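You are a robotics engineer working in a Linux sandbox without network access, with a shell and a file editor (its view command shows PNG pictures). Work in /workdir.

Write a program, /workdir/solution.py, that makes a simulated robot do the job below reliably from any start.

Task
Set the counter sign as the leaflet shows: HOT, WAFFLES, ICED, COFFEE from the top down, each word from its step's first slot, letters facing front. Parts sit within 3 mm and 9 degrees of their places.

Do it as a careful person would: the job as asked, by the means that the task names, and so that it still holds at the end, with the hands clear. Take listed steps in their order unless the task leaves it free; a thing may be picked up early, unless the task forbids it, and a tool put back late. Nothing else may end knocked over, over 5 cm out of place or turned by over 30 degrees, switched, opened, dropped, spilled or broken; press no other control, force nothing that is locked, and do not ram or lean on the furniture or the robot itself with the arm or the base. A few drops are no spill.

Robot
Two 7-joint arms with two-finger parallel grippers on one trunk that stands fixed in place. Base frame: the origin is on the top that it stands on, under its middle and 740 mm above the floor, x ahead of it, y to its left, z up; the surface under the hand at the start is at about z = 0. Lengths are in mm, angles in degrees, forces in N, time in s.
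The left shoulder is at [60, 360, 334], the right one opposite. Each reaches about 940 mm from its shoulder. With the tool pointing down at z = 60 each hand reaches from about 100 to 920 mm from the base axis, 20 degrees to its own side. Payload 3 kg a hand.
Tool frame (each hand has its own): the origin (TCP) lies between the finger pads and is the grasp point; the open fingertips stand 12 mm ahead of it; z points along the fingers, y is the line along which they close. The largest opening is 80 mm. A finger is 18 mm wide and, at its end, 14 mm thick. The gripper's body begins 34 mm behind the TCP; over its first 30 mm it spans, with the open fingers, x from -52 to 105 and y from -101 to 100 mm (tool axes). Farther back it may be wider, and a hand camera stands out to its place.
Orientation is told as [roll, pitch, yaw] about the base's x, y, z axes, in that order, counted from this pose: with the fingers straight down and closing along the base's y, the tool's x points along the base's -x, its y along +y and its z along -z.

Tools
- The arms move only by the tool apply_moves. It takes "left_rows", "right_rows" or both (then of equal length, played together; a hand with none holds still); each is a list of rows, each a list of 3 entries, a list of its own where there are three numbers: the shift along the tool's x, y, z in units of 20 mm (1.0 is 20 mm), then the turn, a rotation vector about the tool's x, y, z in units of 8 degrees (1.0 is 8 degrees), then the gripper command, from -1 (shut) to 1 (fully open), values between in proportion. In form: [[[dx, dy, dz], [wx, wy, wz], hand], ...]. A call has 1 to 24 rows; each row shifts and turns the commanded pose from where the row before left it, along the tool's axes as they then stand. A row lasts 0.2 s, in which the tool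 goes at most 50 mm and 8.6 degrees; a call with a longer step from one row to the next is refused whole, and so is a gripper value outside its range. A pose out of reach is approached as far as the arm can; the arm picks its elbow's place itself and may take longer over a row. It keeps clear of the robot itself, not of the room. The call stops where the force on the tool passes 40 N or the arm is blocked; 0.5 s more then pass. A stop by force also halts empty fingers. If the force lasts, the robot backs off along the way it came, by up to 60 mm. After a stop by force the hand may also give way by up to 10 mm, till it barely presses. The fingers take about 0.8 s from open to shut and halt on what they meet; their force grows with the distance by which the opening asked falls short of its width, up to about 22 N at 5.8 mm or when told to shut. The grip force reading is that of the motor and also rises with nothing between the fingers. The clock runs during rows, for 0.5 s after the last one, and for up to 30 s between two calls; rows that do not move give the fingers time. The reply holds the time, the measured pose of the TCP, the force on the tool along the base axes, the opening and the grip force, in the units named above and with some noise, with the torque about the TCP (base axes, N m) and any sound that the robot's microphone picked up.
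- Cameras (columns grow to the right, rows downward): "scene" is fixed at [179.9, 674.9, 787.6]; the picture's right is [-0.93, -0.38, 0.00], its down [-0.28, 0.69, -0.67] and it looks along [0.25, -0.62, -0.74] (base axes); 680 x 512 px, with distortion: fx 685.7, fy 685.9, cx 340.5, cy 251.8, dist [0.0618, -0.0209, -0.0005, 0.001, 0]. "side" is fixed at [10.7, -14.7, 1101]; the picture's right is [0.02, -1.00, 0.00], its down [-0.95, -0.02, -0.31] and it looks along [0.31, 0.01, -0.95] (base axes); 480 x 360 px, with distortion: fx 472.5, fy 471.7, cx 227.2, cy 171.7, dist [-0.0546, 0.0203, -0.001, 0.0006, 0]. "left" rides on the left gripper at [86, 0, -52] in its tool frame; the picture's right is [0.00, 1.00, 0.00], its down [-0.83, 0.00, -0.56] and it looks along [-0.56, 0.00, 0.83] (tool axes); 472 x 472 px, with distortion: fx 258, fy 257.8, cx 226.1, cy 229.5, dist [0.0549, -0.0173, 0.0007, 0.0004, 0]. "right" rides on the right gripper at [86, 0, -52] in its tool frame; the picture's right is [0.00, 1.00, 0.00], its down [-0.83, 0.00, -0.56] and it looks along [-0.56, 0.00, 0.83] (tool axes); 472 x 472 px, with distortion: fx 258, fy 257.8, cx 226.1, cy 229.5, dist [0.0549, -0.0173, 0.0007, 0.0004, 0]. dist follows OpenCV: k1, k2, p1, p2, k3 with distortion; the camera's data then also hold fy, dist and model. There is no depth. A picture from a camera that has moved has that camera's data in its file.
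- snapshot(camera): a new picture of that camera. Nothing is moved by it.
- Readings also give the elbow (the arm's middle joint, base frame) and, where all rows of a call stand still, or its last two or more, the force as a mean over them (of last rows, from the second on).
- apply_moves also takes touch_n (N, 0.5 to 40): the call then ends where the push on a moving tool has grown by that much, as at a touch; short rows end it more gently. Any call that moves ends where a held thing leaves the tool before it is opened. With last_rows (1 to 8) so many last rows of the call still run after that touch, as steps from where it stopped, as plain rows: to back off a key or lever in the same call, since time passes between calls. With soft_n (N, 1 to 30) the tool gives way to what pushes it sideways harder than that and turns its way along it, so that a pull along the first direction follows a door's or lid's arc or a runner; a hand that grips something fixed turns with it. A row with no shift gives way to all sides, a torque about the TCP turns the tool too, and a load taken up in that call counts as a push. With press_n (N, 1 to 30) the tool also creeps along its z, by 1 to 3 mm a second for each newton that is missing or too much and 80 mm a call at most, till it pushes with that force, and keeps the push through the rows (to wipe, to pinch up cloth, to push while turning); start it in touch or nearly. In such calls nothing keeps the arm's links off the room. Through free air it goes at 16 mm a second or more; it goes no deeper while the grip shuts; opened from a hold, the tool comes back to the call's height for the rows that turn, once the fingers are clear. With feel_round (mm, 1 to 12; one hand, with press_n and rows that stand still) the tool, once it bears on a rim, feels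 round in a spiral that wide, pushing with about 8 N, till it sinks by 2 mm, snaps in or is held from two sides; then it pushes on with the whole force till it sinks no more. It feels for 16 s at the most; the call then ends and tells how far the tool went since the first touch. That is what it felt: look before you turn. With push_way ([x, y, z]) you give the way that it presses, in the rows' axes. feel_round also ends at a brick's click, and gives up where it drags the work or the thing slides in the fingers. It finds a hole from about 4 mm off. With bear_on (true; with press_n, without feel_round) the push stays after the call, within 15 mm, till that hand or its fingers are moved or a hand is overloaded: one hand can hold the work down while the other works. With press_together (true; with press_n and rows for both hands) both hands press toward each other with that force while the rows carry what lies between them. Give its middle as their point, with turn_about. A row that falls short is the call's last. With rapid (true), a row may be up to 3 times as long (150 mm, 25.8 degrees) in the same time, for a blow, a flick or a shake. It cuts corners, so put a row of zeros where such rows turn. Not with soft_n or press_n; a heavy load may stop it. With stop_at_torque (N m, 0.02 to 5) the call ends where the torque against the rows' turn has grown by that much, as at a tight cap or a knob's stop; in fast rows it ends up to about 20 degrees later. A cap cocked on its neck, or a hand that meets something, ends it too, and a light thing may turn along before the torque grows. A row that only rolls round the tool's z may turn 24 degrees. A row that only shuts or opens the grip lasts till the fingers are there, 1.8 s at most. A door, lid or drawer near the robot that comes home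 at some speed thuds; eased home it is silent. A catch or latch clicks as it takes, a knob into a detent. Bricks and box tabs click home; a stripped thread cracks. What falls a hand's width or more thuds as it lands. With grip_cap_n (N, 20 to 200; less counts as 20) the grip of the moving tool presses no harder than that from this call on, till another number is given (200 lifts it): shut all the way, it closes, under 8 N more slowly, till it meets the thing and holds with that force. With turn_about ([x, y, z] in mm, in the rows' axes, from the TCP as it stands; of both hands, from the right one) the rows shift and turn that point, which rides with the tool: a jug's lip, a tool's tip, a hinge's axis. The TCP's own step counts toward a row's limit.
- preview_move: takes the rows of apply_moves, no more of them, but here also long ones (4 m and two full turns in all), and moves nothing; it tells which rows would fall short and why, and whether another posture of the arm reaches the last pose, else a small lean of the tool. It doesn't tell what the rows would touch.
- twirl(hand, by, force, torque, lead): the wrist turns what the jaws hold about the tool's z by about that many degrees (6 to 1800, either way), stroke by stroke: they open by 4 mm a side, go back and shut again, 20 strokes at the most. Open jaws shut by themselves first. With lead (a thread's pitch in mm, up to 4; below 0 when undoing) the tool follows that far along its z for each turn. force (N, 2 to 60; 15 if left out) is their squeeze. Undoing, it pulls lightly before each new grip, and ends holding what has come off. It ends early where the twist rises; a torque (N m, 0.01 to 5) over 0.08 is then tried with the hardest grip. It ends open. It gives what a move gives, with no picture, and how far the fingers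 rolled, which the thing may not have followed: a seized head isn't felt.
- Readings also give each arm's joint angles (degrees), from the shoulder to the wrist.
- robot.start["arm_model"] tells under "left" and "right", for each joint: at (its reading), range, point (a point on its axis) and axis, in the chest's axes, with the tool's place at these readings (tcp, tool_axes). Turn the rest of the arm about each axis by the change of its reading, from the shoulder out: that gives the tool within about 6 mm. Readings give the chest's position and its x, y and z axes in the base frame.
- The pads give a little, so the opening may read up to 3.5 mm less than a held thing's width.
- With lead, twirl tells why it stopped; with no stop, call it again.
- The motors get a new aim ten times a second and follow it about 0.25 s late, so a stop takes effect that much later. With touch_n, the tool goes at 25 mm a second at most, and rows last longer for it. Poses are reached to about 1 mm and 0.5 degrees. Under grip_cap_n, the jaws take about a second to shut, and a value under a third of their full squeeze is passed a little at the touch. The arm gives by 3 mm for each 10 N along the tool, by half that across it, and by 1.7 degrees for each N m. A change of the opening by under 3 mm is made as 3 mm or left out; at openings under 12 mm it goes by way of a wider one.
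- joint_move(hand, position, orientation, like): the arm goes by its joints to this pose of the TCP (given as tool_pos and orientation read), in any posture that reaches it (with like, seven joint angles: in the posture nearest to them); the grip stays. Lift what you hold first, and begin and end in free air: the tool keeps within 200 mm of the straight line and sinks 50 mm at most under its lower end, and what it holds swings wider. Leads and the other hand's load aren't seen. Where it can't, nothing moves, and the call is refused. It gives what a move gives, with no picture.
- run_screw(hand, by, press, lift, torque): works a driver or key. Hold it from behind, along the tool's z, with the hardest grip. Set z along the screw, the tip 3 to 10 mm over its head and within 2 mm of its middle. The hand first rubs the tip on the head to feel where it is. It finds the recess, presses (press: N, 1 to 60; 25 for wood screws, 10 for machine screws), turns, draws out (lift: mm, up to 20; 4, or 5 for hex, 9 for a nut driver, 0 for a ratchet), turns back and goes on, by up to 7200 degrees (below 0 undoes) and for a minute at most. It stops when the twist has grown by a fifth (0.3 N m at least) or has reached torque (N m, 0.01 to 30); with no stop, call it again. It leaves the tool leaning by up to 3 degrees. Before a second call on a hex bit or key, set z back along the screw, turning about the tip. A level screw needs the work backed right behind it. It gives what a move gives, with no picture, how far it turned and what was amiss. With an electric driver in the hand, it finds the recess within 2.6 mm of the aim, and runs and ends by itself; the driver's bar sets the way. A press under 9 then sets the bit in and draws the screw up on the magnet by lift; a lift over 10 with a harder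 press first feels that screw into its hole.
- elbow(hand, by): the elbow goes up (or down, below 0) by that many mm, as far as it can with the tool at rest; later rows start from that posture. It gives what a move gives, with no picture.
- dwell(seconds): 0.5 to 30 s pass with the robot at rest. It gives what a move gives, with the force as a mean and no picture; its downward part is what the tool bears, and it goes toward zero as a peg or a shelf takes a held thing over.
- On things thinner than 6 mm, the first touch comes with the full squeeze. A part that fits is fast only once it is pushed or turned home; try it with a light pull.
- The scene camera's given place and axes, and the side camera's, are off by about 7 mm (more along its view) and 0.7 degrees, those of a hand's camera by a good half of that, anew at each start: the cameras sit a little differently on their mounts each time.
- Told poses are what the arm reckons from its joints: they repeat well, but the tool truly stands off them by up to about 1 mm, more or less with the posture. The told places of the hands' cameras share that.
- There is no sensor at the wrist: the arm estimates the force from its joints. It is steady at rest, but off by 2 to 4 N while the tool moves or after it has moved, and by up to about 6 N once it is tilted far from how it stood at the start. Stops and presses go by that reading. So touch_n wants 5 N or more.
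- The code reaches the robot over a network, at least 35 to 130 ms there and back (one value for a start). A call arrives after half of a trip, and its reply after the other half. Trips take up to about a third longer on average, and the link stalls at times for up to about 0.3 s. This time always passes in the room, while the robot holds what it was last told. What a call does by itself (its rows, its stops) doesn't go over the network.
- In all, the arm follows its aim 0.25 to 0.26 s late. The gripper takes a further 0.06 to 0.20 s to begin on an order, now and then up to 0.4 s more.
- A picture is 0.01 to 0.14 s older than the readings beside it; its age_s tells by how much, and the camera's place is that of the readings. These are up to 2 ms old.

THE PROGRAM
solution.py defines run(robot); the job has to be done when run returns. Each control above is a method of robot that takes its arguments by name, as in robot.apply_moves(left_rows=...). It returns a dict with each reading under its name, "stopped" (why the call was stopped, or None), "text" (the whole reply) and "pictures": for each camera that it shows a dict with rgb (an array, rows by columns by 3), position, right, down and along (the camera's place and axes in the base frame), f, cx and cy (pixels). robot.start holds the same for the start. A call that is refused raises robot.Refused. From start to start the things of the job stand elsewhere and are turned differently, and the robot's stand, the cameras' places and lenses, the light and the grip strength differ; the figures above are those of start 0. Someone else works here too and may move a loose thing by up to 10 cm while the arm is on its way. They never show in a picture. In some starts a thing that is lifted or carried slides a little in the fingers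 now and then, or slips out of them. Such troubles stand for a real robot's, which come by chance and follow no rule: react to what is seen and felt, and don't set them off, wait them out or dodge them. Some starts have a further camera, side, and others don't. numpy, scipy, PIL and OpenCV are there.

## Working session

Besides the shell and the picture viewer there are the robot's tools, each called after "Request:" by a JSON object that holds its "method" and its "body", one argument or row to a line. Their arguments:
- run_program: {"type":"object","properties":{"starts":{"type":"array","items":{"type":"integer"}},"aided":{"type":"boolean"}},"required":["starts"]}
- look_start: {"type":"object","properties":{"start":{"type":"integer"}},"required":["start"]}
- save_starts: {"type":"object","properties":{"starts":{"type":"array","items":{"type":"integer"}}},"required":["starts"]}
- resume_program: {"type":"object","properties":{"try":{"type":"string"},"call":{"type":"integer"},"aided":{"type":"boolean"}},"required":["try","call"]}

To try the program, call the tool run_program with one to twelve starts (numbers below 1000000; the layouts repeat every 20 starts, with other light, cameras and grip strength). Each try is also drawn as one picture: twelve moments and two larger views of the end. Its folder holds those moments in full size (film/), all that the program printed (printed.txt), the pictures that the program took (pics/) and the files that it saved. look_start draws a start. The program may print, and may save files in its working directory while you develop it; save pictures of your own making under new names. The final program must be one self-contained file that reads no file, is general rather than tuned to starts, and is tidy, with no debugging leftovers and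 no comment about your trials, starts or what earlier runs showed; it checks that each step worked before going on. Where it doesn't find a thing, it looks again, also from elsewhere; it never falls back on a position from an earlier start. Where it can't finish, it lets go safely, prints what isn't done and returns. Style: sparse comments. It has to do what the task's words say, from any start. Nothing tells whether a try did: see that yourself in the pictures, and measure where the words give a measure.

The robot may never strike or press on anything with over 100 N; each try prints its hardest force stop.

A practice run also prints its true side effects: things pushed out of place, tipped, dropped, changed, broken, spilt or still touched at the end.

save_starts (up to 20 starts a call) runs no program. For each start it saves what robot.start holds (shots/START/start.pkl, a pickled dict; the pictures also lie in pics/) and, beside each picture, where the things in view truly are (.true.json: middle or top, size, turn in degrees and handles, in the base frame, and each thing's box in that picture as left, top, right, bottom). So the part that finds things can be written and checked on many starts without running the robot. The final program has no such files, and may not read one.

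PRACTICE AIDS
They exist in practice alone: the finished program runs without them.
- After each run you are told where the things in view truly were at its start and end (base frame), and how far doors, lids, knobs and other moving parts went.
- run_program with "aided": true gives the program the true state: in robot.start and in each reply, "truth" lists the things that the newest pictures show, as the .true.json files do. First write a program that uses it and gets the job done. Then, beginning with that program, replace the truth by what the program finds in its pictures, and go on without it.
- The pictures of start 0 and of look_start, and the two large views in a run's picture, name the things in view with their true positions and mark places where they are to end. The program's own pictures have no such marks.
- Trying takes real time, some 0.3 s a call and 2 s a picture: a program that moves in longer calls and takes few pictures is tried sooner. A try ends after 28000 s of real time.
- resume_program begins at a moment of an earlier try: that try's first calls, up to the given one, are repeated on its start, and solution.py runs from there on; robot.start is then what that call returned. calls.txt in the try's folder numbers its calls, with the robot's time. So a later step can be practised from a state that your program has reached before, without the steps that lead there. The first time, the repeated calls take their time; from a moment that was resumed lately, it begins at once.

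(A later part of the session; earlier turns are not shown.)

Request:
{"method": "run_program", "body": {
  "starts": [110,111,112,113,114,115,116,117,118,119]
}}

```text
start 110: the program ran to its end; ended at 832 s after 580 calls; force stops 0; side effects: none; picture: runs/029_start110/film.png
truly, at the start (base frame, mm): sign stand middle [373.0, -39.0, 64.0], turned -89.0 degrees; letter c tile middle [268.0, 177.0, 26.0], turned -90.0 degrees; letter o tile middle [268.0, -313.0, 26.0], turned -90.0 degrees; letter f tile middle [367.0, 327.0, 26.0], turned -90.0 degrees; letter f tile middle [267.0, 297.0, 26.0], turned -90.0 degrees; letter e tile middle [468.0, 237.0, 26.0], turned -90.0 degrees; letter e tile middle [368.0, -403.0, 26.0], turned -90.0 degrees; letter i tile middle [268.0, -373.0, 26.0], turned -90.0 degrees; letter c tile middle [368.0, -223.0, 26.0], turned -90.0 degrees; letter e tile middle [468.0, -313.0, 26.0], turned -90.0 degrees; letter d tile middle [468.0, 177.0, 26.0], turned -90.0 degrees; letter w tile middle [422.0, 193.0, 26.0], turned 29.0 degrees; letter a tile middle [268.0, -253.0, 26.0], turned -90.0 degrees; letter f tile middle [430.0, -304.0, 26.0], turned 165.0 degrees; letter f tile middle [468.0, -373.0, 26.0], turned -90.0 degrees; letter l tile middle [368.0, 147.0, 26.0], turned -90.0 degrees
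truly, at the end (base frame, mm): sign stand middle [374.0, -39.0, 64.0], turned -89.0 degrees; letter c tile middle [349.0, 23.0, 72.0], turned -89.0 degrees; letter o tile middle [304.0, 22.0, 38.0], turned -89.0 degrees; letter f tile middle [304.0, -9.0, 38.0], turned -89.0 degrees; letter f tile middle [396.0, -7.0, 106.0], turned -89.0 degrees; letter e tile middle [306.0, -102.0, 38.0], turned -89.0 degrees; letter e tile middle [305.0, -70.0, 38.0], turned -89.0 degrees; letter i tile middle [349.0, 53.0, 72.0], turned -89.0 degrees; letter c tile middle [303.0, 53.0, 38.0], turned -89.0 degrees; letter e tile middle [397.0, -100.0, 106.0], turned -89.0 degrees; letter d tile middle [350.0, -39.0, 72.0], turned -89.0 degrees; letter w tile middle [395.0, 54.0, 106.0], turned -89.0 degrees; letter a tile middle [395.0, 23.0, 106.0], turned -89.0 degrees; letter f tile middle [304.0, -39.0, 38.0], turned -89.0 degrees; letter f tile middle [396.0, -38.0, 106.0], turned -89.0 degrees; letter l tile middle [397.0, -70.0, 106.0], turned -89.0 degrees
 832.0 END seated 20 calls 577 real 500 cpu 44 sounds 0 troubles 0 feel 0

start 111: the program ran to its end; ended at 898 s after 613 calls; force stops 0; side effects: none; picture: runs/029_start111/film.png
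truly, at the start (base frame, mm): sign stand middle [368.0, -38.0, 64.0], turned -90.0 degrees; letter c tile middle [273.0, 202.0, 26.0], turned -89.0 degrees; letter o tile middle [268.0, -313.0, 26.0], turned -90.0 degrees; letter f tile middle [371.0, 354.0, 26.0], turned -89.0 degrees; letter f tile middle [271.0, 322.0, 26.0], turned -89.0 degrees; letter e tile middle [472.0, 266.0, 26.0], turned -89.0 degrees; letter e tile middle [368.0, -403.0, 26.0], turned -90.0 degrees; letter i tile middle [268.0, -373.0, 26.0], turned -90.0 degrees; letter c tile middle [368.0, -223.0, 26.0], turned -90.0 degrees; letter e tile middle [430.0, -332.0, 26.0], turned -5.0 degrees; letter d tile middle [473.0, 206.0, 26.0], turned -89.0 degrees; letter w tile middle [427.0, 269.0, 26.0], turned 18.0 degrees; letter a tile middle [268.0, -253.0, 26.0], turned -90.0 degrees; letter f tile middle [468.0, -253.0, 26.0], turned -90.0 degrees; letter f tile middle [468.0, -373.0, 26.0], turned -90.0 degrees; letter l tile middle [374.0, 174.0, 26.0], turned -89.0 degrees
truly, at the end (base frame, mm): sign stand middle [369.0, -38.0, 64.0], turned -90.0 degrees; letter c tile middle [346.0, 25.0, 72.0], turned -90.0 degrees; letter o tile middle [301.0, 25.0, 38.0], turned -90.0 degrees; letter f tile middle [300.0, -7.0, 38.0], turned -90.0 degrees; letter f tile middle [300.0, -37.0, 38.0], turned -90.0 degrees; letter e tile middle [392.0, -100.0, 106.0], turned -90.0 degrees; letter e tile middle [299.0, -69.0, 38.0], turned -90.0 degrees; letter i tile middle [346.0, 55.0, 72.0], turned -90.0 degrees; letter c tile middle [301.0, 55.0, 38.0], turned -91.0 degrees; letter e tile middle [346.0, -6.0, 72.0], turned -91.0 degrees; letter d tile middle [346.0, -38.0, 72.0],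 turned -90.0 degrees; letter w tile middle [392.0, 55.0, 106.0], turned -90.0 degrees; letter a tile middle [392.0, 24.0, 106.0], turned -90.0 degrees; letter f tile middle [392.0, -38.0, 106.0], turned -90.0 degrees; letter f tile middle [392.0, -7.0, 106.0], turned -90.0 degrees; letter l tile middle [392.0, -69.0, 106.0], turned -91.0 degrees
 898.1 END seated 20 calls 610 real 558 cpu 63 sounds 0 troubles 2 feel 1

start 112: the program ran to its end; ended at 817 s after 558 calls; force stops 0; side effects: none; picture: runs/029_start112/film.png
truly, at the start (base frame, mm): sign stand middle [389.0, 57.0, 64.0], turned -88.0 degrees; letter c tile middle [271.0, 290.0, 26.0], turned -92.0 degrees; letter o tile middle [247.0, -213.0, 26.0], turned -91.0 degrees; letter f tile middle [375.0, 437.0, 26.0], turned -92.0 degrees; letter f tile middle [274.0, 410.0, 26.0], turned -92.0 degrees; letter e tile middle [473.0, 345.0, 26.0], turned -92.0 degrees; letter e tile middle [345.0, -304.0, 26.0], turned -91.0 degrees; letter i tile middle [246.0, -273.0, 26.0], turned -91.0 degrees; letter c tile middle [348.0, -124.0, 26.0], turned -91.0 degrees; letter e tile middle [447.0, -215.0, 26.0], turned -91.0 degrees; letter d tile middle [471.0, 285.0, 26.0], turned -92.0 degrees; letter w tile middle [408.0, 295.0, 26.0], turned 152.0 degrees; letter a tile middle [247.0, -153.0, 26.0], turned -91.0 degrees; letter f tile middle [447.0, -155.0, 26.0], turned -91.0 degrees; letter f tile middle [446.0, -275.0, 26.0], turned -91.0 degrees; letter l tile middle [370.0, 257.0, 26.0], turned -92.0 degrees
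truly, at the end (base frame, mm): sign stand middle [390.0, 58.0, 64.0], turned -88.0 degrees; letter c tile middle [365.0, 119.0, 72.0], turned -88.0 degrees; letter o tile middle [319.0, 118.0, 38.0], turned -88.0 degrees; letter f tile middle [320.0, 86.0, 38.0], turned -88.0 degrees; letter f tile middle [412.0, 58.0, 106.0], turned -89.0 degrees; letter e tile middle [366.0, 88.0, 72.0], turned -88.0 degrees; letter e tile middle [414.0, -4.0, 106.0], turned -89.0 degrees; letter c tile middle [318.0, 148.0, 38.0], turned -88.0 degrees; letter d tile middle [367.0, 56.0, 72.0], turned -88.0 degrees; letter w tile middle [410.0, 151.0, 106.0], turned -89.0 degrees; letter a tile middle [411.0, 120.0, 106.0], turned -88.0 degrees; letter f tile middle [412.0, 90.0, 106.0], turned -88.0 degrees; letter f tile middle [320.0, 56.0, 38.0], turned -89.0 degrees; letter l tile middle [414.0, 27.0, 106.0], turned -88.0 degrees; letter e tile middle [322.0, 25.0, 38.0], turned -89.0 degrees; letter s tile middle [415.0, -35.0, 106.0], turned -88.0 degrees
 816.5 END seated 20 calls 556 real 498 cpu 38 sounds 0 troubles 0 feel 0

start 113: the program ran to its end; ended at 887 s after 597 calls; force stops 0; side effects: none; picture: runs/029_start113/film.png
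truly, at the start (base frame, mm): sign stand middle [401.0, -37.0, 64.0], turned -93.0 degrees; letter c tile middle [248.0, 198.0, 26.0], turned -87.0 degrees; letter o tile middle [235.0, -317.0, 26.0], turned -92.0 degrees; letter f tile middle [340.0, 353.0, 26.0], turned -87.0 degrees; letter f tile middle [241.0, 318.0, 26.0], turned -87.0 degrees; letter e tile middle [444.0, 269.0, 26.0], turned -87.0 degrees; letter e tile middle [331.0, -412.0, 26.0], turned -92.0 degrees; letter i tile middle [233.0, -377.0, 26.0], turned -92.0 degrees; letter c tile middle [339.0, -232.0, 26.0], turned -92.0 degrees; letter e tile middle [435.0, -326.0, 26.0], turned -92.0 degrees; letter d tile middle [448.0, 209.0, 26.0], turned -87.0 degrees; letter w tile middle [318.0, 289.0, 26.0], turned 61.0 degrees; letter a tile middle [238.0, -258.0, 26.0], turned -92.0 degrees; letter f tile middle [438.0, -266.0, 26.0], turned -92.0 degrees; letter f tile middle [432.0, -386.0, 26.0], turned -92.0 degrees; letter l tile middle [349.0, 174.0, 26.0], turned -87.0 degrees
truly, at the end (base frame, mm): sign stand middle [403.0, -37.0, 64.0], turned -94.0 degrees; letter c tile middle [339.0, 61.0, 38.0], turned -94.0 degrees; letter o tile middle [475.0, 21.0, 140.0], turned -94.0 degrees; letter f tile middle [428.0, -7.0, 106.0], turned -94.0 degrees; letter f tile middle [426.0, -38.0, 106.0], turned -94.0 degrees; letter e tile middle [382.0, -4.0, 72.0], turned -93.0 degrees; letter e tile middle [422.0, -99.0, 106.0], turned -94.0 degrees; letter i tile middle [385.0, 57.0, 72.0], turned -94.0 degrees; letter c tile middle [383.0, 27.0, 72.0], turned -93.0 degrees; letter e tile middle [330.0, -94.0, 38.0], turned -94.0 degrees; letter d tile middle [380.0, -36.0, 72.0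], turned -94.0 degrees; letter w tile middle [432.0, 55.0, 106.0], turned -93.0 degrees; letter a tile middle [429.0, 23.0, 106.0], turned -94.0 degrees; letter f tile middle [334.0, -33.0, 38.0], turned -94.0 degrees; letter f tile middle [336.0, -1.0, 38.0], turned -94.0 degrees; letter l tile middle [423.0, -69.0, 106.0], turned -94.0 degrees
 886.5 END seated 20 calls 596 real 549 cpu 46 sounds 0 troubles 0 feel 2

start 114: the program ran to its end; ended at 1062 s after 699 calls; force stops 0; side effects: none; picture: runs/029_start114/film.png
truly, at the start (base frame, mm): sign stand middle [289.0, -35.0, 64.0], turned -89.0 degrees; letter c tile middle [225.0, 183.0, 26.0], turned -92.0 degrees; letter o tile middle [218.0, -313.0, 26.0], turned -90.0 degrees; letter f tile middle [330.0, 330.0, 26.0], turned -92.0 degrees; letter f tile middle [229.0, 303.0, 26.0], turned -92.0 degrees; letter e tile middle [427.0, 237.0, 26.0], turned -92.0 degrees; letter e tile middle [318.0, -403.0, 26.0], turned -90.0 degrees; letter i tile middle [218.0, -373.0, 26.0], turned -90.0 degrees; letter c tile middle [318.0, -223.0, 26.0], turned -90.0 degrees; letter e tile middle [379.0, -364.0, 26.0], turned 131.0 degrees; letter d tile middle [425.0, 177.0, 26.0], turned -92.0 degrees; letter w tile middle [294.0, 214.0, 26.0], turned 160.0 degrees; letter a tile middle [218.0, -253.0, 26.0], turned -90.0 degrees; letter f tile middle [418.0, -253.0, 26.0], turned -90.0 degrees; letter f tile middle [418.0, -373.0, 26.0], turned -90.0 degrees; letter l tile middle [324.0, 150.0, 26.0], turned -92.0 degrees
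truly, at the end (base frame, mm): sign stand middle [290.0, -35.0, 64.0], turned -89.0 degrees; letter c tile middle [218.0, 56.0, 38.0], turned -88.0 degrees; letter o tile middle [357.0, 29.0, 140.0], turned -89.0 degrees; letter f tile middle [220.0, -5.0, 38.0], turned -89.0 degrees; letter f tile middle [312.0, -34.0, 106.0], turned -89.0 degrees; letter e tile middle [221.0, -68.0, 38.0], turned -89.0 degrees; letter e tile middle [313.0, -96.0, 106.0], turned -89.0 degrees; letter i tile middle [264.0, 57.0, 72.0], turned -89.0 degrees; letter c tile middle [265.0, 26.0, 72.0], turned -89.0 degrees; letter e tile middle [266.0, -4.0, 72.0], turned -88.0 degrees; letter d tile middle [267.0, -36.0, 72.0], turned -89.0 degrees; letter w tile middle [310.0, 59.0, 106.0], turned -89.0 degrees; letter a tile middle [311.0, 27.0, 106.0], turned -88.0 degrees; letter f tile middle [312.0, -3.0, 106.0], turned -89.0 degrees; letter f tile middle [221.0, -36.0, 38.0], turned -89.0 degrees; letter l tile middle [314.0, -65.0, 106.0], turned -89.0 degrees
1062.2 END seated 20 calls 691 real 639 cpu 58 sounds 0 troubles 0 feel 0

start 115: the program ran to its end; ended at 898 s after 610 calls; force stops 0; side effects: none; picture: runs/029_start115/film.png
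truly, at the start (base frame, mm): sign stand middle [376.0, -40.0, 64.0], turned -89.0 degrees; letter c tile middle [272.0, 197.0, 26.0], turned -85.0 degrees; letter o tile middle [254.0, -312.0, 26.0], turned -89.0 degrees; letter f tile middle [359.0, 355.0, 26.0], turned -85.0 degrees; letter f tile middle [262.0, 317.0, 26.0], turned -85.0 degrees; letter e tile middle [466.0, 274.0, 26.0], turned -85.0 degrees; letter e tile middle [355.0, -401.0, 26.0], turned -89.0 degrees; letter i tile middle [255.0, -372.0, 26.0], turned -89.0 degrees; letter c tile middle [353.0, -221.0, 26.0], turned -89.0 degrees; letter e tile middle [482.0, -307.0, 26.0], turned 109.0 degrees; letter d tile middle [472.0, 215.0, 26.0], turned -85.0 degrees; letter w tile middle [428.0, 247.0, 26.0], turned -53.0 degrees; letter a tile middle [253.0, -252.0, 26.0], turned -89.0 degrees; letter f tile middle [429.0, -292.0, 26.0], turned -67.0 degrees; letter f tile middle [455.0, -370.0, 26.0], turned -89.0 degrees; letter l tile middle [375.0, 176.0, 26.0], turned -85.0 degrees
truly, at the end (base frame, mm): sign stand middle [378.0, -40.0, 64.0], turned -89.0 degrees; letter c tile middle [354.0, 22.0, 72.0], turned -89.0 degrees; letter o tile middle [446.0, 23.0, 140.0], turned -90.0 degrees; letter f tile middle [400.0, -9.0, 106.0], turned -89.0 degrees; letter f tile middle [400.0, -40.0, 106.0], turned -89.0 degrees; letter e tile middle [309.0, -71.0, 38.0], turned -89.0 degrees; letter e tile middle [354.0, -9.0, 72.0], turned -89.0 degrees; letter i tile middle [353.0, 53.0, 72.0], turned -89.0 degrees; letter c tile middle [307.0, 53.0, 38.0], turned -89.0 degrees; letter e tile middle [401.0, -102.0, 106.0], turned -89.0 degrees; letter d tile middle [354.0, -39.0, 72.0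], turned -89.0 degrees; letter w tile middle [400.0, 54.0, 106.0], turned -89.0 degrees; letter a tile middle [400.0, 22.0, 106.0], turned -90.0 degrees; letter f tile middle [308.0, -10.0, 38.0], turned -89.0 degrees; letter f tile middle [309.0, -41.0, 38.0], turned -90.0 degrees; letter l tile middle [401.0, -71.0, 106.0], turned -90.0 degrees
 898.2 END seated 20 calls 609 real 544 cpu 47 sounds 0 troubles 0 feel 0

start 116: the program ran to its end; ended at 1152 s after 751 calls; force stops 0; side effects: none; picture: runs/029_start116/film.png
truly, at the start (base frame, mm): sign stand middle [302.0, -35.0, 64.0], turned -90.0 degrees; letter c tile middle [187.0, 187.0, 26.0], turned -91.0 degrees; letter o tile middle [218.0, -313.0, 26.0], turned -90.0 degrees; letter f tile middle [290.0, 335.0, 26.0], turned -91.0 degrees; letter f tile middle [189.0, 307.0, 26.0], turned -91.0 degrees; letter e tile middle [388.0, 244.0, 26.0], turned -91.0 degrees; letter e tile middle [318.0, -403.0, 26.0], turned -90.0 degrees; letter i tile middle [218.0, -373.0, 26.0], turned -90.0 degrees; letter c tile middle [318.0, -223.0, 26.0], turned -90.0 degrees; letter e tile middle [418.0, -313.0, 26.0], turned -90.0 degrees; letter d tile middle [387.0, 184.0, 26.0], turned -91.0 degrees; letter w tile middle [335.0, 270.0, 26.0], turned 27.0 degrees; letter a tile middle [218.0, -253.0, 26.0], turned -90.0 degrees; letter f tile middle [381.0, -295.0, 26.0], turned 123.0 degrees; letter f tile middle [418.0, -373.0, 26.0], turned -90.0 degrees; letter l tile middle [287.0, 155.0, 26.0], turned -91.0 degrees
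truly, at the end (base frame, mm): sign stand middle [304.0, -36.0, 64.0], turned -90.0 degrees; letter c tile middle [234.0, 57.0, 38.0], turned -89.0 degrees; letter o tile middle [372.0, 27.0, 140.0], turned -89.0 degrees; letter f tile middle [234.0, -37.0, 38.0], turned -89.0 degrees; letter f tile middle [327.0, -35.0, 106.0], turned -89.0 degrees; letter e tile middle [235.0, -68.0, 38.0], turned -90.0 degrees; letter e tile middle [280.0, -5.0, 72.0], turned -90.0 degrees; letter i tile middle [280.0, 57.0, 72.0], turned -89.0 degrees; letter c tile middle [280.0, 25.0, 72.0], turned -89.0 degrees; letter e tile middle [328.0, -98.0, 106.0], turned -90.0 degrees; letter d tile middle [280.0, -36.0, 72.0], turned -89.0 degrees; letter w tile middle [326.0, 57.0, 106.0], turned -90.0 degrees; letter a tile middle [326.0, 26.0, 106.0], turned -89.0 degrees; letter f tile middle [234.0, -6.0, 38.0], turned -90.0 degrees; letter f tile middle [326.0, -5.0, 106.0], turned -89.0 degrees; letter l tile middle [327.0, -66.0, 106.0], turned -90.0 degrees
1152.3 END seated 20 calls 744 real 645 cpu 61 sounds 0 troubles 0 feel 0

start 117: the program ran to its end; ended at 789 s after 562 calls; force stops 0; side effects: none; picture: runs/029_start117/film.png
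truly, at the start (base frame, mm): sign stand middle [330.0, -33.0, 64.0], turned -90.0 degrees; letter c tile middle [268.0, 177.0, 26.0], turned -90.0 degrees; letter o tile middle [268.0, -313.0, 26.0], turned -90.0 degrees; letter f tile middle [367.0, 327.0, 26.0], turned -90.0 degrees; letter f tile middle [267.0, 297.0, 26.0], turned -90.0 degrees; letter e tile middle [468.0, 237.0, 26.0], turned -90.0 degrees; letter e tile middle [368.0, -403.0, 26.0], turned -90.0 degrees; letter i tile middle [268.0, -373.0, 26.0], turned -90.0 degrees; letter c tile middle [368.0, -223.0, 26.0], turned -90.0 degrees; letter e tile middle [469.0, -334.0, 26.0], turned -90.0 degrees; letter d tile middle [468.0, 177.0, 26.0], turned -90.0 degrees; letter w tile middle [428.0, 289.0, 26.0], turned -153.0 degrees; letter a tile middle [268.0, -253.0, 26.0], turned -90.0 degrees; letter f tile middle [430.0, -251.0, 26.0], turned 101.0 degrees; letter f tile middle [468.0, -373.0, 26.0], turned -90.0 degrees; letter l tile middle [368.0, 147.0, 26.0], turned -90.0 degrees
truly, at the end (base frame, mm): sign stand middle [331.0, -33.0, 64.0], turned -91.0 degrees; letter c tile middle [308.0, 30.0, 72.0], turned -90.0 degrees; letter o tile middle [401.0, 28.0, 140.0], turned -90.0 degrees; letter f tile middle [262.0, -1.0, 38.0], turned -90.0 degrees; letter f tile middle [355.0, -2.0, 106.0], turned -90.0 degrees; letter e tile middle [261.0, -95.0, 38.0], turned -90.0 degrees; letter e tile middle [261.0, -63.0, 38.0], turned -91.0 degrees; letter i tile middle [309.0, 60.0, 72.0], turned -90.0 degrees; letter c tile middle [262.0, 61.0, 38.0], turned -90.0 degrees; letter e tile middle [353.0, -95.0, 106.0], turned -90.0 degrees; letter d tile middle [308.0, -33.0, 72.0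], turned -91.0 degrees; letter w tile middle [355.0, 59.0, 106.0], turned -90.0 degrees; letter a tile middle [355.0, 28.0, 106.0], turned -91.0 degrees; letter f tile middle [354.0, -34.0, 106.0], turned -91.0 degrees; letter f tile middle [262.0, -32.0, 38.0], turned -91.0 degrees; letter l tile middle [354.0, -64.0, 106.0], turned -91.0 degrees
 789.1 END seated 20 calls 561 real 474 cpu 39 sounds 0 troubles 0 feel 0

start 118: the program ran to its end; ended at 970 s after 636 calls; force stops 0; side effects: none; picture: runs/029_start118/film.png
truly, at the start (base frame, mm): sign stand middle [301.0, -42.0, 64.0], turned -91.0 degrees; letter c tile middle [273.0, 181.0, 26.0], turned -90.0 degrees; letter o tile middle [268.0, -313.0, 26.0], turned -90.0 degrees; letter f tile middle [372.0, 331.0, 26.0], turned -90.0 degrees; letter f tile middle [273.0, 301.0, 26.0], turned -90.0 degrees; letter e tile middle [473.0, 242.0, 26.0], turned -90.0 degrees; letter e tile middle [368.0, -403.0, 26.0], turned -90.0 degrees; letter i tile middle [268.0, -373.0, 26.0], turned -90.0 degrees; letter c tile middle [368.0, -223.0, 26.0], turned -90.0 degrees; letter e tile middle [468.0, -313.0, 26.0], turned -90.0 degrees; letter d tile middle [473.0, 182.0, 26.0], turned -90.0 degrees; letter w tile middle [416.0, 182.0, 26.0], turned -32.0 degrees; letter a tile middle [268.0, -253.0, 26.0], turned -90.0 degrees; letter f tile middle [468.0, -253.0, 26.0], turned -90.0 degrees; letter f tile middle [468.0, -373.0, 26.0], turned -90.0 degrees; letter l tile middle [373.0, 151.0, 26.0], turned -90.0 degrees
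truly, at the end (base frame, mm): sign stand middle [302.0, -41.0, 64.0], turned -91.0 degrees; letter c tile middle [280.0, 22.0, 72.0], turned -91.0 degrees; letter o tile middle [372.0, 19.0, 140.0], turned -91.0 degrees; letter f tile middle [233.0, -8.0, 38.0], turned -91.0 degrees; letter f tile middle [232.0, -40.0, 38.0], turned -91.0 degrees; letter e tile middle [231.0, -102.0, 38.0], turned -91.0 degrees; letter e tile middle [232.0, -70.0, 38.0], turned -92.0 degrees; letter i tile middle [280.0, 52.0, 72.0], turned -91.0 degrees; letter c tile middle [235.0, 53.0, 38.0], turned -91.0 degrees; letter e tile middle [323.0, -104.0, 106.0], turned -91.0 degrees; letter d tile middle [278.0, -41.0, 72.0], turned -91.0 degrees; letter w tile middle [327.0, 51.0, 106.0], turned -91.0 degrees; letter a tile middle [326.0, 20.0, 106.0], turned -91.0 degrees; letter f tile middle [325.0, -42.0, 106.0], turned -91.0 degrees; letter f tile middle [326.0, -11.0, 106.0], turned -91.0 degrees; letter l tile middle [323.0, -73.0, 106.0], turned -91.0 degrees
 970.3 END seated 20 calls 633 real 579 cpu 51 sounds 0 troubles 0 feel 0

start 119: the program ran to its end; ended at 843 s after 588 calls; force stops 0; side effects: none; picture: runs/029_start119/film.png
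truly, at the start (base frame, mm): sign stand middle [368.0, 62.0, 64.0], turned -90.0 degrees; letter c tile middle [264.0, 275.0, 26.0], turned -90.0 degrees; letter o tile middle [268.0, -213.0, 26.0], turned -90.0 degrees; letter f tile middle [364.0, 425.0, 26.0], turned -90.0 degrees; letter f tile middle [264.0, 395.0, 26.0], turned -90.0 degrees; letter e tile middle [464.0, 336.0, 26.0], turned -90.0 degrees; letter e tile middle [368.0, -303.0, 26.0], turned -90.0 degrees; letter i tile middle [268.0, -273.0, 26.0], turned -90.0 degrees; letter c tile middle [368.0, -123.0, 26.0], turned -90.0 degrees; letter e tile middle [431.0, -242.0, 26.0], turned -10.0 degrees; letter d tile middle [464.0, 276.0, 26.0], turned -90.0 degrees; letter w tile middle [319.0, 313.0, 26.0], turned 27.0 degrees; letter a tile middle [268.0, -153.0, 26.0], turned -90.0 degrees; letter f tile middle [468.0, -153.0, 26.0], turned -90.0 degrees; letter f tile middle [468.0, -273.0, 26.0], turned -90.0 degrees; letter l tile middle [364.0, 245.0, 26.0], turned -90.0 degrees
truly, at the end (base frame, mm): sign stand middle [370.0, 62.0, 64.0], turned -90.0 degrees; letter c tile middle [346.0, 125.0, 72.0], turned -90.0 degrees; letter o tile middle [439.0, 124.0, 140.0], turned -90.0 degrees; letter f tile middle [301.0, 93.0, 38.0], turned -90.0 degrees; letter f tile middle [393.0, 63.0, 106.0], turned -90.0 degrees; letter e tile middle [347.0, 93.0, 72.0], turned -90.0 degrees; letter e tile middle [300.0, 31.0, 38.0], turned -90.0 degrees; letter i tile middle [347.0, 156.0, 72.0], turned -90.0 degrees; letter c tile middle [300.0, 156.0, 38.0], turned -90.0 degrees; letter e tile middle [300.0, 1.0, 38.0], turned -90.0 degrees; letter d tile middle [346.0, 62.0, 72.0], turned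 -90.0 degrees; letter w tile middle [393.0, 155.0, 106.0], turned -90.0 degrees; letter a tile middle [393.0, 124.0, 106.0], turned -90.0 degrees; letter f tile middle [392.0, 94.0, 106.0], turned -90.0 degrees; letter f tile middle [300.0, 62.0, 38.0], turned -90.0 degrees; letter l tile middle [392.0, 31.0, 106.0], turned -91.0 degrees
 842.9 END seated 20 calls 586 real 506 cpu 43 sounds 0 troubles 0 feel 1
```

```bash
cd /workdir; cat dev/ends.py; python3 dev/ends.py 029; cat lg; ./lg 029_start111 'TROUBLE|STOP|LOST|SEARCH|FEEL|fallen' 200; for s in 110 112 113 114 115 116 117 118 119; do echo == $s; ./lg 029_start$s 'TROUBLE|LOST|SEARCH|FEEL|fallen|EXC' 200; done
```

```text
import sys,glob,cv2,numpy as np,json,re,os
ims=[]
for d in sorted(glob.glob(f'/workdir/runs/{sys.argv[1]}_*')):
    f=sorted(glob.glob(d+'/pics/*.png'),key=lambda p:int(re.match(r'\d+',os.path.basename(p)).group()))[-1]
    im=cv2.rotate(cv2.imread(f),cv2.ROTATE_180).astype(np.float32)
    im=(255*np.clip(im/np.percentile(im,99),0,1)**.75).astype(np.uint8)
    im=cv2.resize(im,(400,400),interpolation=cv2.INTER_AREA); cv2.putText(im,d.split('start')[1],(5,25),0,.8,(0,0,255),2); ims.append(im)
while len(ims)%4: ims.append(ims[0]*0)
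cv2.imwrite('/workdir/view/ends.png',np.vstack([np.hstack(ims[i:i+4]) for i in range(0,len(ims),4)]))
#!/bin/bash
# lg run_start [pattern]
grep -E "${2:-TROUBLE|STOP|LOST|SEARCH|SOUND|PREVIEW|FEEL|EXC|END|missing}" /workdir/runs/$1*/out.txt | sed "s/np.float64//g" | cut -c1-${3:-200}
 119.0   STOP rows stopped in row 5 (right hand): the force on the tool changed by as much as was asked; the commanded 
 137.1   FEEL [ 0.83 -0.17 -6.77] [0.5, -0.5, 4.8]
 137.1 TROUBLE the tile does not go into its slot
 166.1   LOST C [313.97 163.93  26.01]
 166.1 TROUBLE a tile is not where it was
 168.7 SEARCH [313.97 163.93  26.01] 280
 179.1   fallen [314.11 151.88  25.81] [0. 0. 1.] False 40 1.00 19.3
== 110
== 112
== 113
 241.2   FEEL [-3.78  0.22  1.79] [0.6, -0.4, 0.6]
 843.6   FEEL [ 1.31 -1.91 -0.57] [1.9, 0.1, 0.9]
== 114
== 115
== 116
== 117
== 118
== 119
 357.7   FEEL [-0.19 -1.61 -1.15] [-0.8, 1.6, 0.8]
```

View /workdir/view/ends.png

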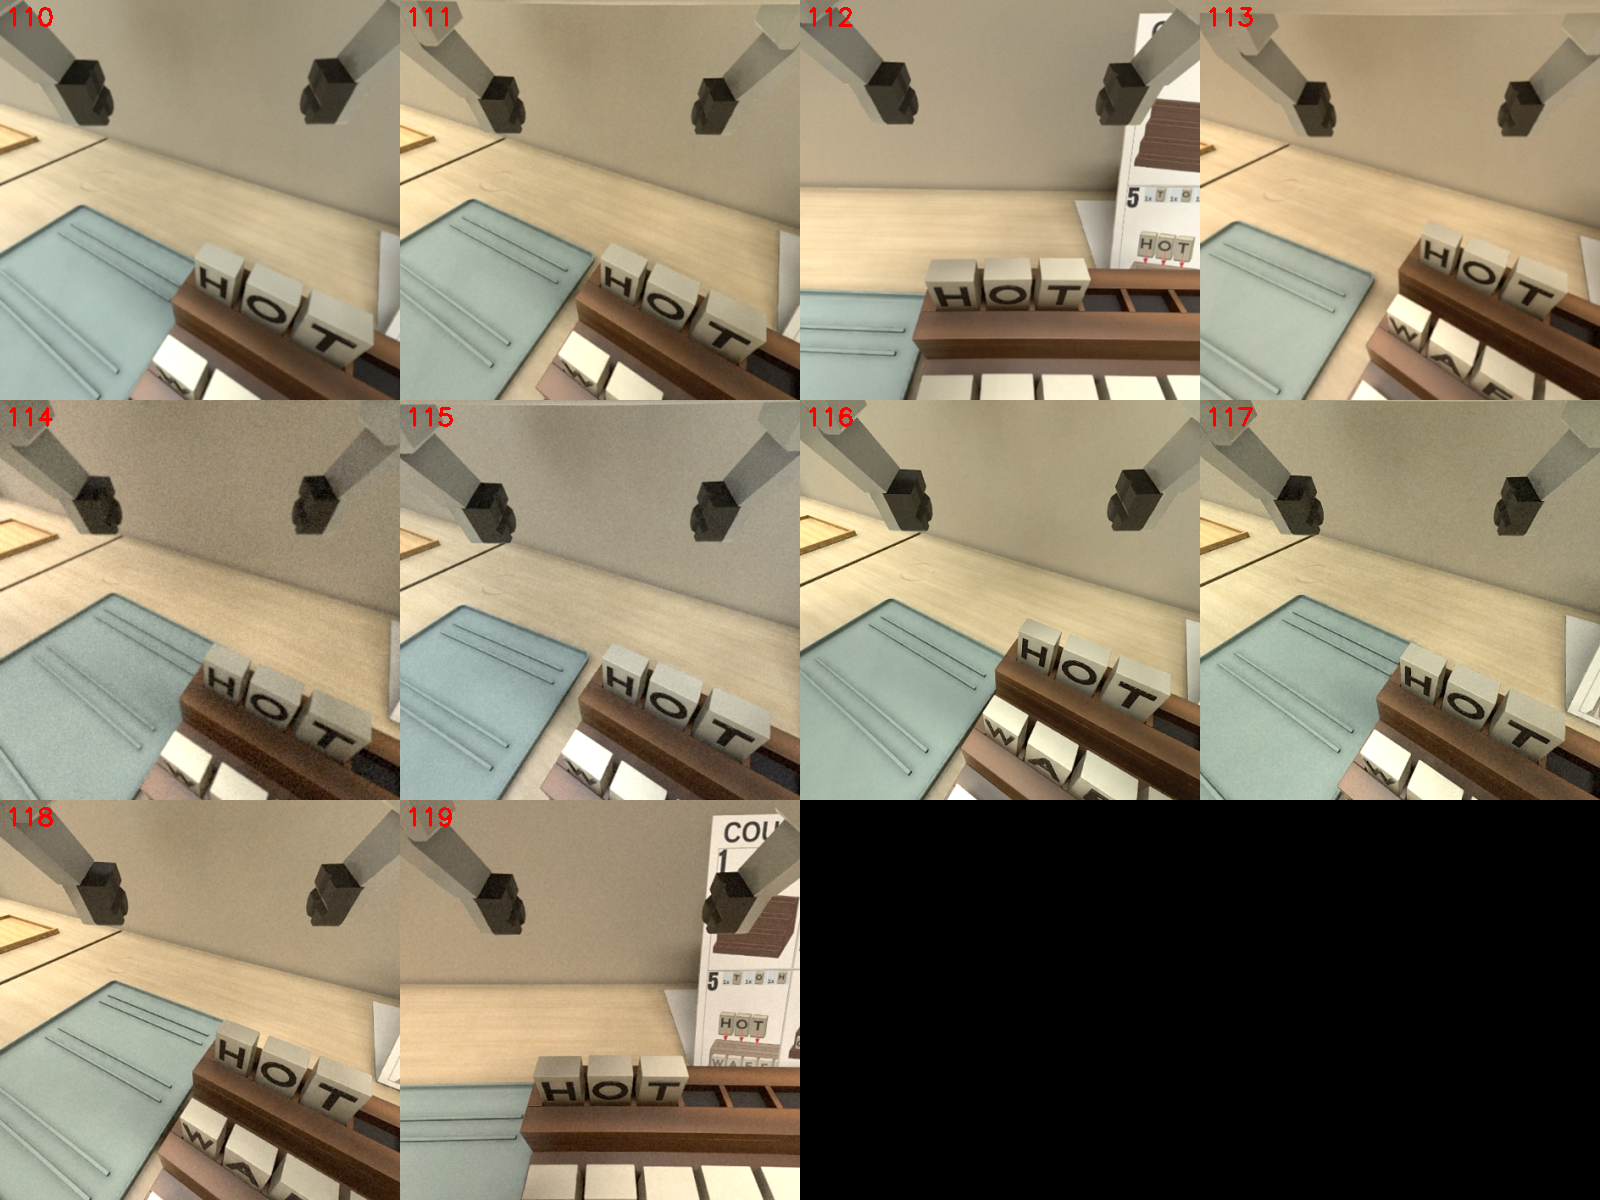

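```bash
cd /workdir; awk '$1+0>=95 && $1+0<=215' runs/029_start111/out.txt | sed 's/np.float64//g' | cut -c1-230; echo; awk '$1+0>=215 && $1+0<=248' runs/029_start113/out.txt | cut -c1-230; awk '$1+0>=818 && $1+0<=850' runs/029_start113/out.txt | cut -c1-230
```

```text
  95.9     mv joint r [ 490. -253.  331.] [ 0.29 -0.31  0.09] gap 80.1
  97.5     mv joint r [ 368. -223.  156.] [ 0.24 -0.1   0.3 ] gap 80.1
  98.7     mv rows r [ 368. -223.  152.] [ 0.14  0.2  -0.1 ] gap 27.6
  98.7   [view 15]
  98.7   refit [ 0.26  0.64  0.08  0.    0.   -0.2 ] 10 1.00
 102.7     mv rows r [ 369. -222.   73.] [-0.22 -0.24 -0.18] gap 27.6
 102.7   [view 16]
 102.7   refit [ 0.2   0.73  0.13  0.    0.   -0.29] 10 0.91
 103.6     mv rows r [ 369. -222.   70.] [-0.42 -0.07  0.79] gap 27.6
 105.0     mv rows r [ 369. -222.   51.] [-0.22  0.33 -0.01] gap 27.6
 106.1     mv rows r [ 369. -222.   51.] [-0.27  0.15  0.09] gap 13.8
 106.1   gap 13.8 [-0.23 -0.32  0.09]
 108.1     mv rows r [ 369. -222.  191.] [ 0.   -0.79  0.2 ] gap 13.8
 109.4     mv joint r [364. -86. 198.] [ 0.55  0.37 -0.1 ] gap 13.8
 110.8     mv joint r [299.  55. 191.] [-0.6   0.28 -0.29] gap 13.8
 110.8   [view 17]
 110.8   in hand [0.85 0.57 0.66] [0.73 0.57 0.25] 11 0.85 13.8
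 110.8   stand [-0.09  0.58  0.66  0.06] 53 1.00 [0.08 0.05 0.12]
 115.9     mv rows r [298.  56.  84.] [-0.27 -0.45 -0.12] gap 13.5
 115.9   [view 18]
 115.9   in hand [ 0.02 -0.05 -2.45] [0.05 5.38 0.41] 11 0.85 13.5
 115.9   stand [ 0.03 -0.02  0.91 -0.06] 73 0.95 [0.06 0.04 0.08]
 117.2     mv rows r [299.  54.  78.] [-0.22 -0.13  0.37] gap 13.5
 119.0   STOP rows stopped in row 5 (right hand): the force on the tool changed by as much as was asked; the commanded 
 119.0     mv rows r [299.  54.  65.] [0.18 0.87 7.67] gap 13.5
 119.0   down [-0.87 -0.18 -8.17] [1.1, -1.1, 0.6]
 119.8     mv rows r [299.  54.  76.] [-0.02 -1.63 -0.13] gap 13.5
 137.1     mv rows r [299.  54.  76.] [ 0.18 -0.43 -4.69] gap 13.5
 137.1   FEEL [ 0.83 -0.17 -6.77] [0.5, -0.5, 4.8]
 137.1 TROUBLE the tile does not go into its slot
 139.5     mv rows r [299.  53. 194.] [ 0.   -0.4  -2.42] gap 13.5
 141.0     mv joint r [313. 162. 194.] [0.31 0.2  0.03] gap 13.5
 141.0   [view 19]
 141.0   in hand [ 0.32  0.73 -2.85] [2.52 5.62 0.15] 8 0.67 13.5
 147.2     mv rows r [312. 160.  63.] [ 0.39 -0.66 -0.59] gap 13.5
 148.7     mv rows r [312. 160.  55.] [ 0.29 -0.56 -0.69] gap 13.5
 148.7   put [ 0.29 -0.56 -1.19] [1.2, -0.6, -1.1]
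 149.7     mv rows r [312. 160.  54.] [ 0.12 -0.42 -0.51] gap 23.7
 150.8     mv rows r [312. 159.  94.] [ 0.19 -0.52 -0.29] gap 23.7
 150.8 MOVE C [314.29 162.44  26.  ] -90 ('left', (0.0), (0.0), (1.0), 0, 0.0, 0.0) (0, 0)
 152.5     mv rows r [312. 159. 156.] [-0.26 -0.99  0.36] gap 23.7
 153.9     mv joint r [450.   0. 270.] [ 0.3 -0.4  0.6] gap 23.7
 155.6     mv joint r [ 527. -159.  408.] [-0.31 -0.54  0.01] gap 23.7
 157.7     mv joint r [ 500. -330.  540.] [0.4 0.3 0. ] gap 23.7
 159.3     mv joint l [466. 205. 331.] [0.37 0.37 0.08] gap 80.1
 160.9     mv joint l [314. 162. 156.] [ 0.31  0.16 -0.4 ] gap 80.1
 162.2     mv rows l [314. 162. 152.] [0.31 0.16 0.2 ] gap 27.6
 162.2   [view 20]
 162.2   refit [-0.32  1.49  0.01  0.    0.    0.94] 8 0.80
 166.1     mv rows l [314. 164.  73.] [0.33 0.47 0.49] gap 27.6
 166.1   [view 21]
 166.1   refit [ 0.11 -0.39  0.1   0.    0.   -5.18] 7 0.47
 166.1   LOST C [313.97 163.93  26.01]
 166.1 TROUBLE a tile is not where it was
 168.7     mv rows l [314. 164. 200.] [ 0.25 -0.15  1.2 ] gap 27.6
 168.7 SEARCH [313.97 163.93  26.01] 280
 170.2     mv joint l [312. 146. 214.] [ 0.16  0.08 -0.1 ] gap 27.6
 171.6     mv rows l [312. 146. 214.] [ 0.16  0.08 -0.1 ] gap 79.8
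 171.6   [view 22]
 174.5     mv joint l [334. 123. 214.] [-0.17  0.18 -0.5 ] gap 79.8
 174.5   [view 23]
 177.0     mv joint l [314. 122. 214.] [ 0.32 -0.24 -0.01] gap 79.8
 179.1     mv joint l [292. 120. 214.] [-0.34 -0.07 -0.2 ] gap 79.8
 179.1   [view 24]
 179.1   fallen [314.11 151.88  25.81] [0. 0. 1.] False 40 1.00 19.3
 190.7     mv joint l [308.  99. 162.] [0.21 0.25 0.3 ] gap 79.8
 190.7   [view 25]
 190.7 read [314.11 151.88  25.81] [307.9  99.6 162.3] -30.42
 190.7   named C [314.11 151.88  25.81] -90 margin 40
 190.7 MOVE C [314.11 151.88  25.81] -90 ('left', (0.0), (0.0), (1.0), 0, 0.0, 0.0) (0, 0)
 192.2     mv rows l [308.  99. 184.] [0.21 0.05 0.15] gap 79.8
 194.8     mv joint l [314. 152. 182.] [-0.01  0.12  0.2 ] gap 79.8
 196.3     mv rows l [314. 152. 152.] [0.39 0.12 0.2 ] gap 28.2
 196.3   [view 26]
 196.3   refit [ 0.07  0.37  0.07  0.    0.   -0.53] 10 1.00
 200.2     mv rows l [314. 152.  73.] [-0.18  0.05 -0.58] gap 28.2
 200.2   [view 27]
 200.2   refit [-0.27 -0.59  0.12  0.    0.    0.99] 15 1.00
 201.2     mv rows l [314. 152.  70.] [ 0.4  -0.26 -0.4 ] gap 28.2
 202.5     mv rows l [314. 152.  51.] [-0.3  -0.06 -0.  ] gap 28.2
 203.7     mv rows l [314. 152.  51.] [-0.23  0.05 -0.1 ] gap 13.8
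 203.7   gap 13.8 [-0.04 -0.3  -0.1 ]
 205.7     mv rows l [314. 152. 191.] [-0.47  0.44 -0.02] gap 13.8
 206.9     mv joint l [299.  55. 191.] [0.17 0.23 0.1 ] gap 13.8
 206.9   [view 28]
 206.9   in hand [-0.72  0.16  0.15] [1.25 0.8  0.45] 10 0.91 13.8
 206.9   stand [-0.81 -0.02  0.42 -0.08] 87 0.99 [0.07 0.08 0.07]
 211.9     mv rows l [298.  54.  85.] [0.5  0.28 0.94] gap 13.5
 211.9   [view 29]
 211.9   in hand [-0.23  0.15  0.18] [-0.85  0.07 -1.06] 11 1.00 13.5
 211.9   stand [-0.11  0.08  0.6   0.  ] 110 0.97 [0.06 0.07 0.06]
 213.2     mv rows l [298.  54.  75.] [ 0.33 -0.44  0.62] gap 13.5
 214.7     mv rows l [298.  54.  63.] [ 0.33 -0.44  0.42] gap 13.5
 214.7   down [-0.44  0.33 -0.92] [0.7, -0.4, -1.1]

 216.6     mv rows r [ 438. -266.   73.] [-0.08  0.37  0.06] gap 27.7
 216.6   [view 34]
 216.6   refit [0.26 2.22 0.19 0.   0.   2.02] 12 0.80
 217.7     mv rows r [ 438. -264.   70.] [-0.95  0.65  0.07] gap 27.7
 219.1     mv rows r [ 438. -264.   51.] [-0.15  0.45 -0.33] gap 27.7
 220.3     mv rows r [ 438. -264.   51.] [-0.11  0.34 -0.15] gap 13.7
 220.3   gap 13.7 [-0.45 -0.15 -0.23]
 222.3     mv rows r [ 438. -264.  191.] [0.02 0.25 0.83] gap 13.7
 223.7     mv joint r [ 405. -142.  191.] [0.54 0.18 0.3 ] gap 13.7
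 225.0     mv joint r [332. -32. 191.] [-0.08 -0.44 -0.37] gap 13.7
 225.0   [view 35]
 225.0   in hand [-0.5   0.88 -2.1 ] [0.44 0.4  0.22] 9 0.82 13.7
 225.0   stand [ 0.33 -0.25 -0.01  0.03] 82 1.00 [0.05 0.04 0.07]
 230.0     mv rows r [332. -33.  87.] [-0.31 -0.07  0.53] gap 13.7
 230.0   [view 36]
 230.0   in hand [-0.   -0.26 -0.  ] [-0.09  0.31  0.  ] 9 0.82 13.7
 230.0   stand [-0.11  0.05  0.04 -0.03] 108 0.99 [0.04 0.03 0.05]
 231.3     mv rows r [332. -33.  78.] [-0.88 -0.02  0.31] gap 13.7
 233.1   STOP rows stopped in row 5 (right hand): the force on the tool changed by as much as was asked; the commanded 
 233.1     mv rows r [332. -33.  65.] [-0.88 -0.02  6.91] gap 13.7
 233.1   down [ 0.08  0.87 -7.41] [-0.2, -0.7, 0.3]
 233.9     mv rows r [332. -33.  76.] [0.42 0.28 0.61] gap 13.7
 241.2   STOP rows stopped in row 3 (right hand): it sank and bears again, or is held from two sides; the commanded pos
 241.2     mv rows r [332. -33.  76.] [ -0.08   3.71 -13.44] gap 13.7
 241.2   FEEL [-3.78  0.22  1.79] [0.6, -0.4, 0.6]
 242.6     mv rows r [332. -29.  63.] [ 0.   0.  -0.1] gap 17.6
 243.6     mv rows r [332. -29.  88.] [ 0.1  -0.2   0.12] gap 17.6
 243.6   [view 37]
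 243.6   seat F [-0.85 -0.5   0.37] 14 0.86 doubt 0 of 0
 243.6 MOVE E [ 373.47 -355.42   26.  ] 143 ('right', np.float64(0.0), np.float64(0.0), np.float64(1.0), 180, 0.0, 0.0) (0, 4)
 246.6     mv rows r [332. -29. 157.] [-0.53 -0.15  0.4 ] gap 17.6
 821.6     mv rows l [ 272. -319.   73.] [-0.41  0.24  0.72] gap 27.9
 821.6   [view 124]
 821.6   refit [0.2  0.54 0.23 0.   0.   0.19] 15 1.00
 822.5     mv rows l [ 273. -318.   70.] [-1.21  0.6  -0.01] gap 27.9
 823.9     mv rows l [ 273. -318.   51.] [-0.21  0.5   0.49] gap 27.9
 825.2     mv rows l [ 272. -318.   51.] [-0.26  0.48  0.37] gap 13.7
 825.2   gap 13.7 [-0.58 -0.35  0.49]
 827.6     mv rows l [ 272. -318.  225.] [0.41 0.26 0.2 ] gap 13.7
 829.8     mv joint l [ 415. -163.  232.] [-0.73 -0.95  0.07] gap 13.7
 831.2     mv joint l [476.  21. 225.] [-0.27  0.16  0.51] gap 13.7
 831.2   [view 125]
 831.2   in hand [ 0.62  0.44 -0.04] [0.25 0.53 0.42] 13 1.00 13.7
 831.2   stand [-0.    0.33 -0.38  0.01] 24 0.86 [0.09 0.11 0.2 ]
 834.3     mv rows l [475.  22. 187.] [ 0.63  0.09 -0.34] gap 13.7
 834.3   [view 126]
 834.3   in hand [-0.44 -0.04  0.22] [-0.52  0.35  0.44] 10 1.00 13.7
 834.3   stand [-0.02 -0.27 -0.4  -0.06] 41 0.85 [0.06 0.06 0.11]
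 835.6     mv rows l [476.  21. 178.] [ 0.58 -0.57  0.27] gap 13.7
 837.4   STOP rows stopped in row 5 (left hand): the force on the tool changed by as much as was asked; the commanded p
 837.4     mv rows l [476.  21. 166.] [0.68 0.63 8.17] gap 13.7
 837.4   down [ 0.67  0.64 -8.67] [0.8, 0.9, 0.3]
 838.2     mv rows l [476.  21. 177.] [-0.72 -0.87 -0.53] gap 13.7
 843.6   STOP rows stopped in row 3 (left hand): it sank and bears again, or is held from two sides; the commanded pose
 843.6     mv rows l [475.  21. 177.] [ -1.64   1.65 -10.8 ] gap 13.7
 843.6   FEEL [ 1.31 -1.91 -0.57] [1.9, 0.1, 0.9]
 844.9     mv rows l [474.  23. 166.] [ 0.   0.  -0.1] gap 17.6
 845.9     mv rows l [474.  23. 191.] [-0.1   0.1   0.32] gap 17.6
 845.9   [view 127]
 845.9   seat O [0.16 0.7  0.89] 10 1.00 doubt 0 of 0
 845.9 MOVE T [245.22 258.9   26.  ] -87 ('right', np.float64(0.0), np.float64(0.0), np.float64(1.0), 180, 0.0, 0.0) (3, 2)
 847.6     mv joint l [549. 168. 368.] [0.05 0.44 0.38] gap 17.6
 849.1     mv joint l [500. 330. 540.] [-0.6  0.4 -0.1] gap 17.6
```

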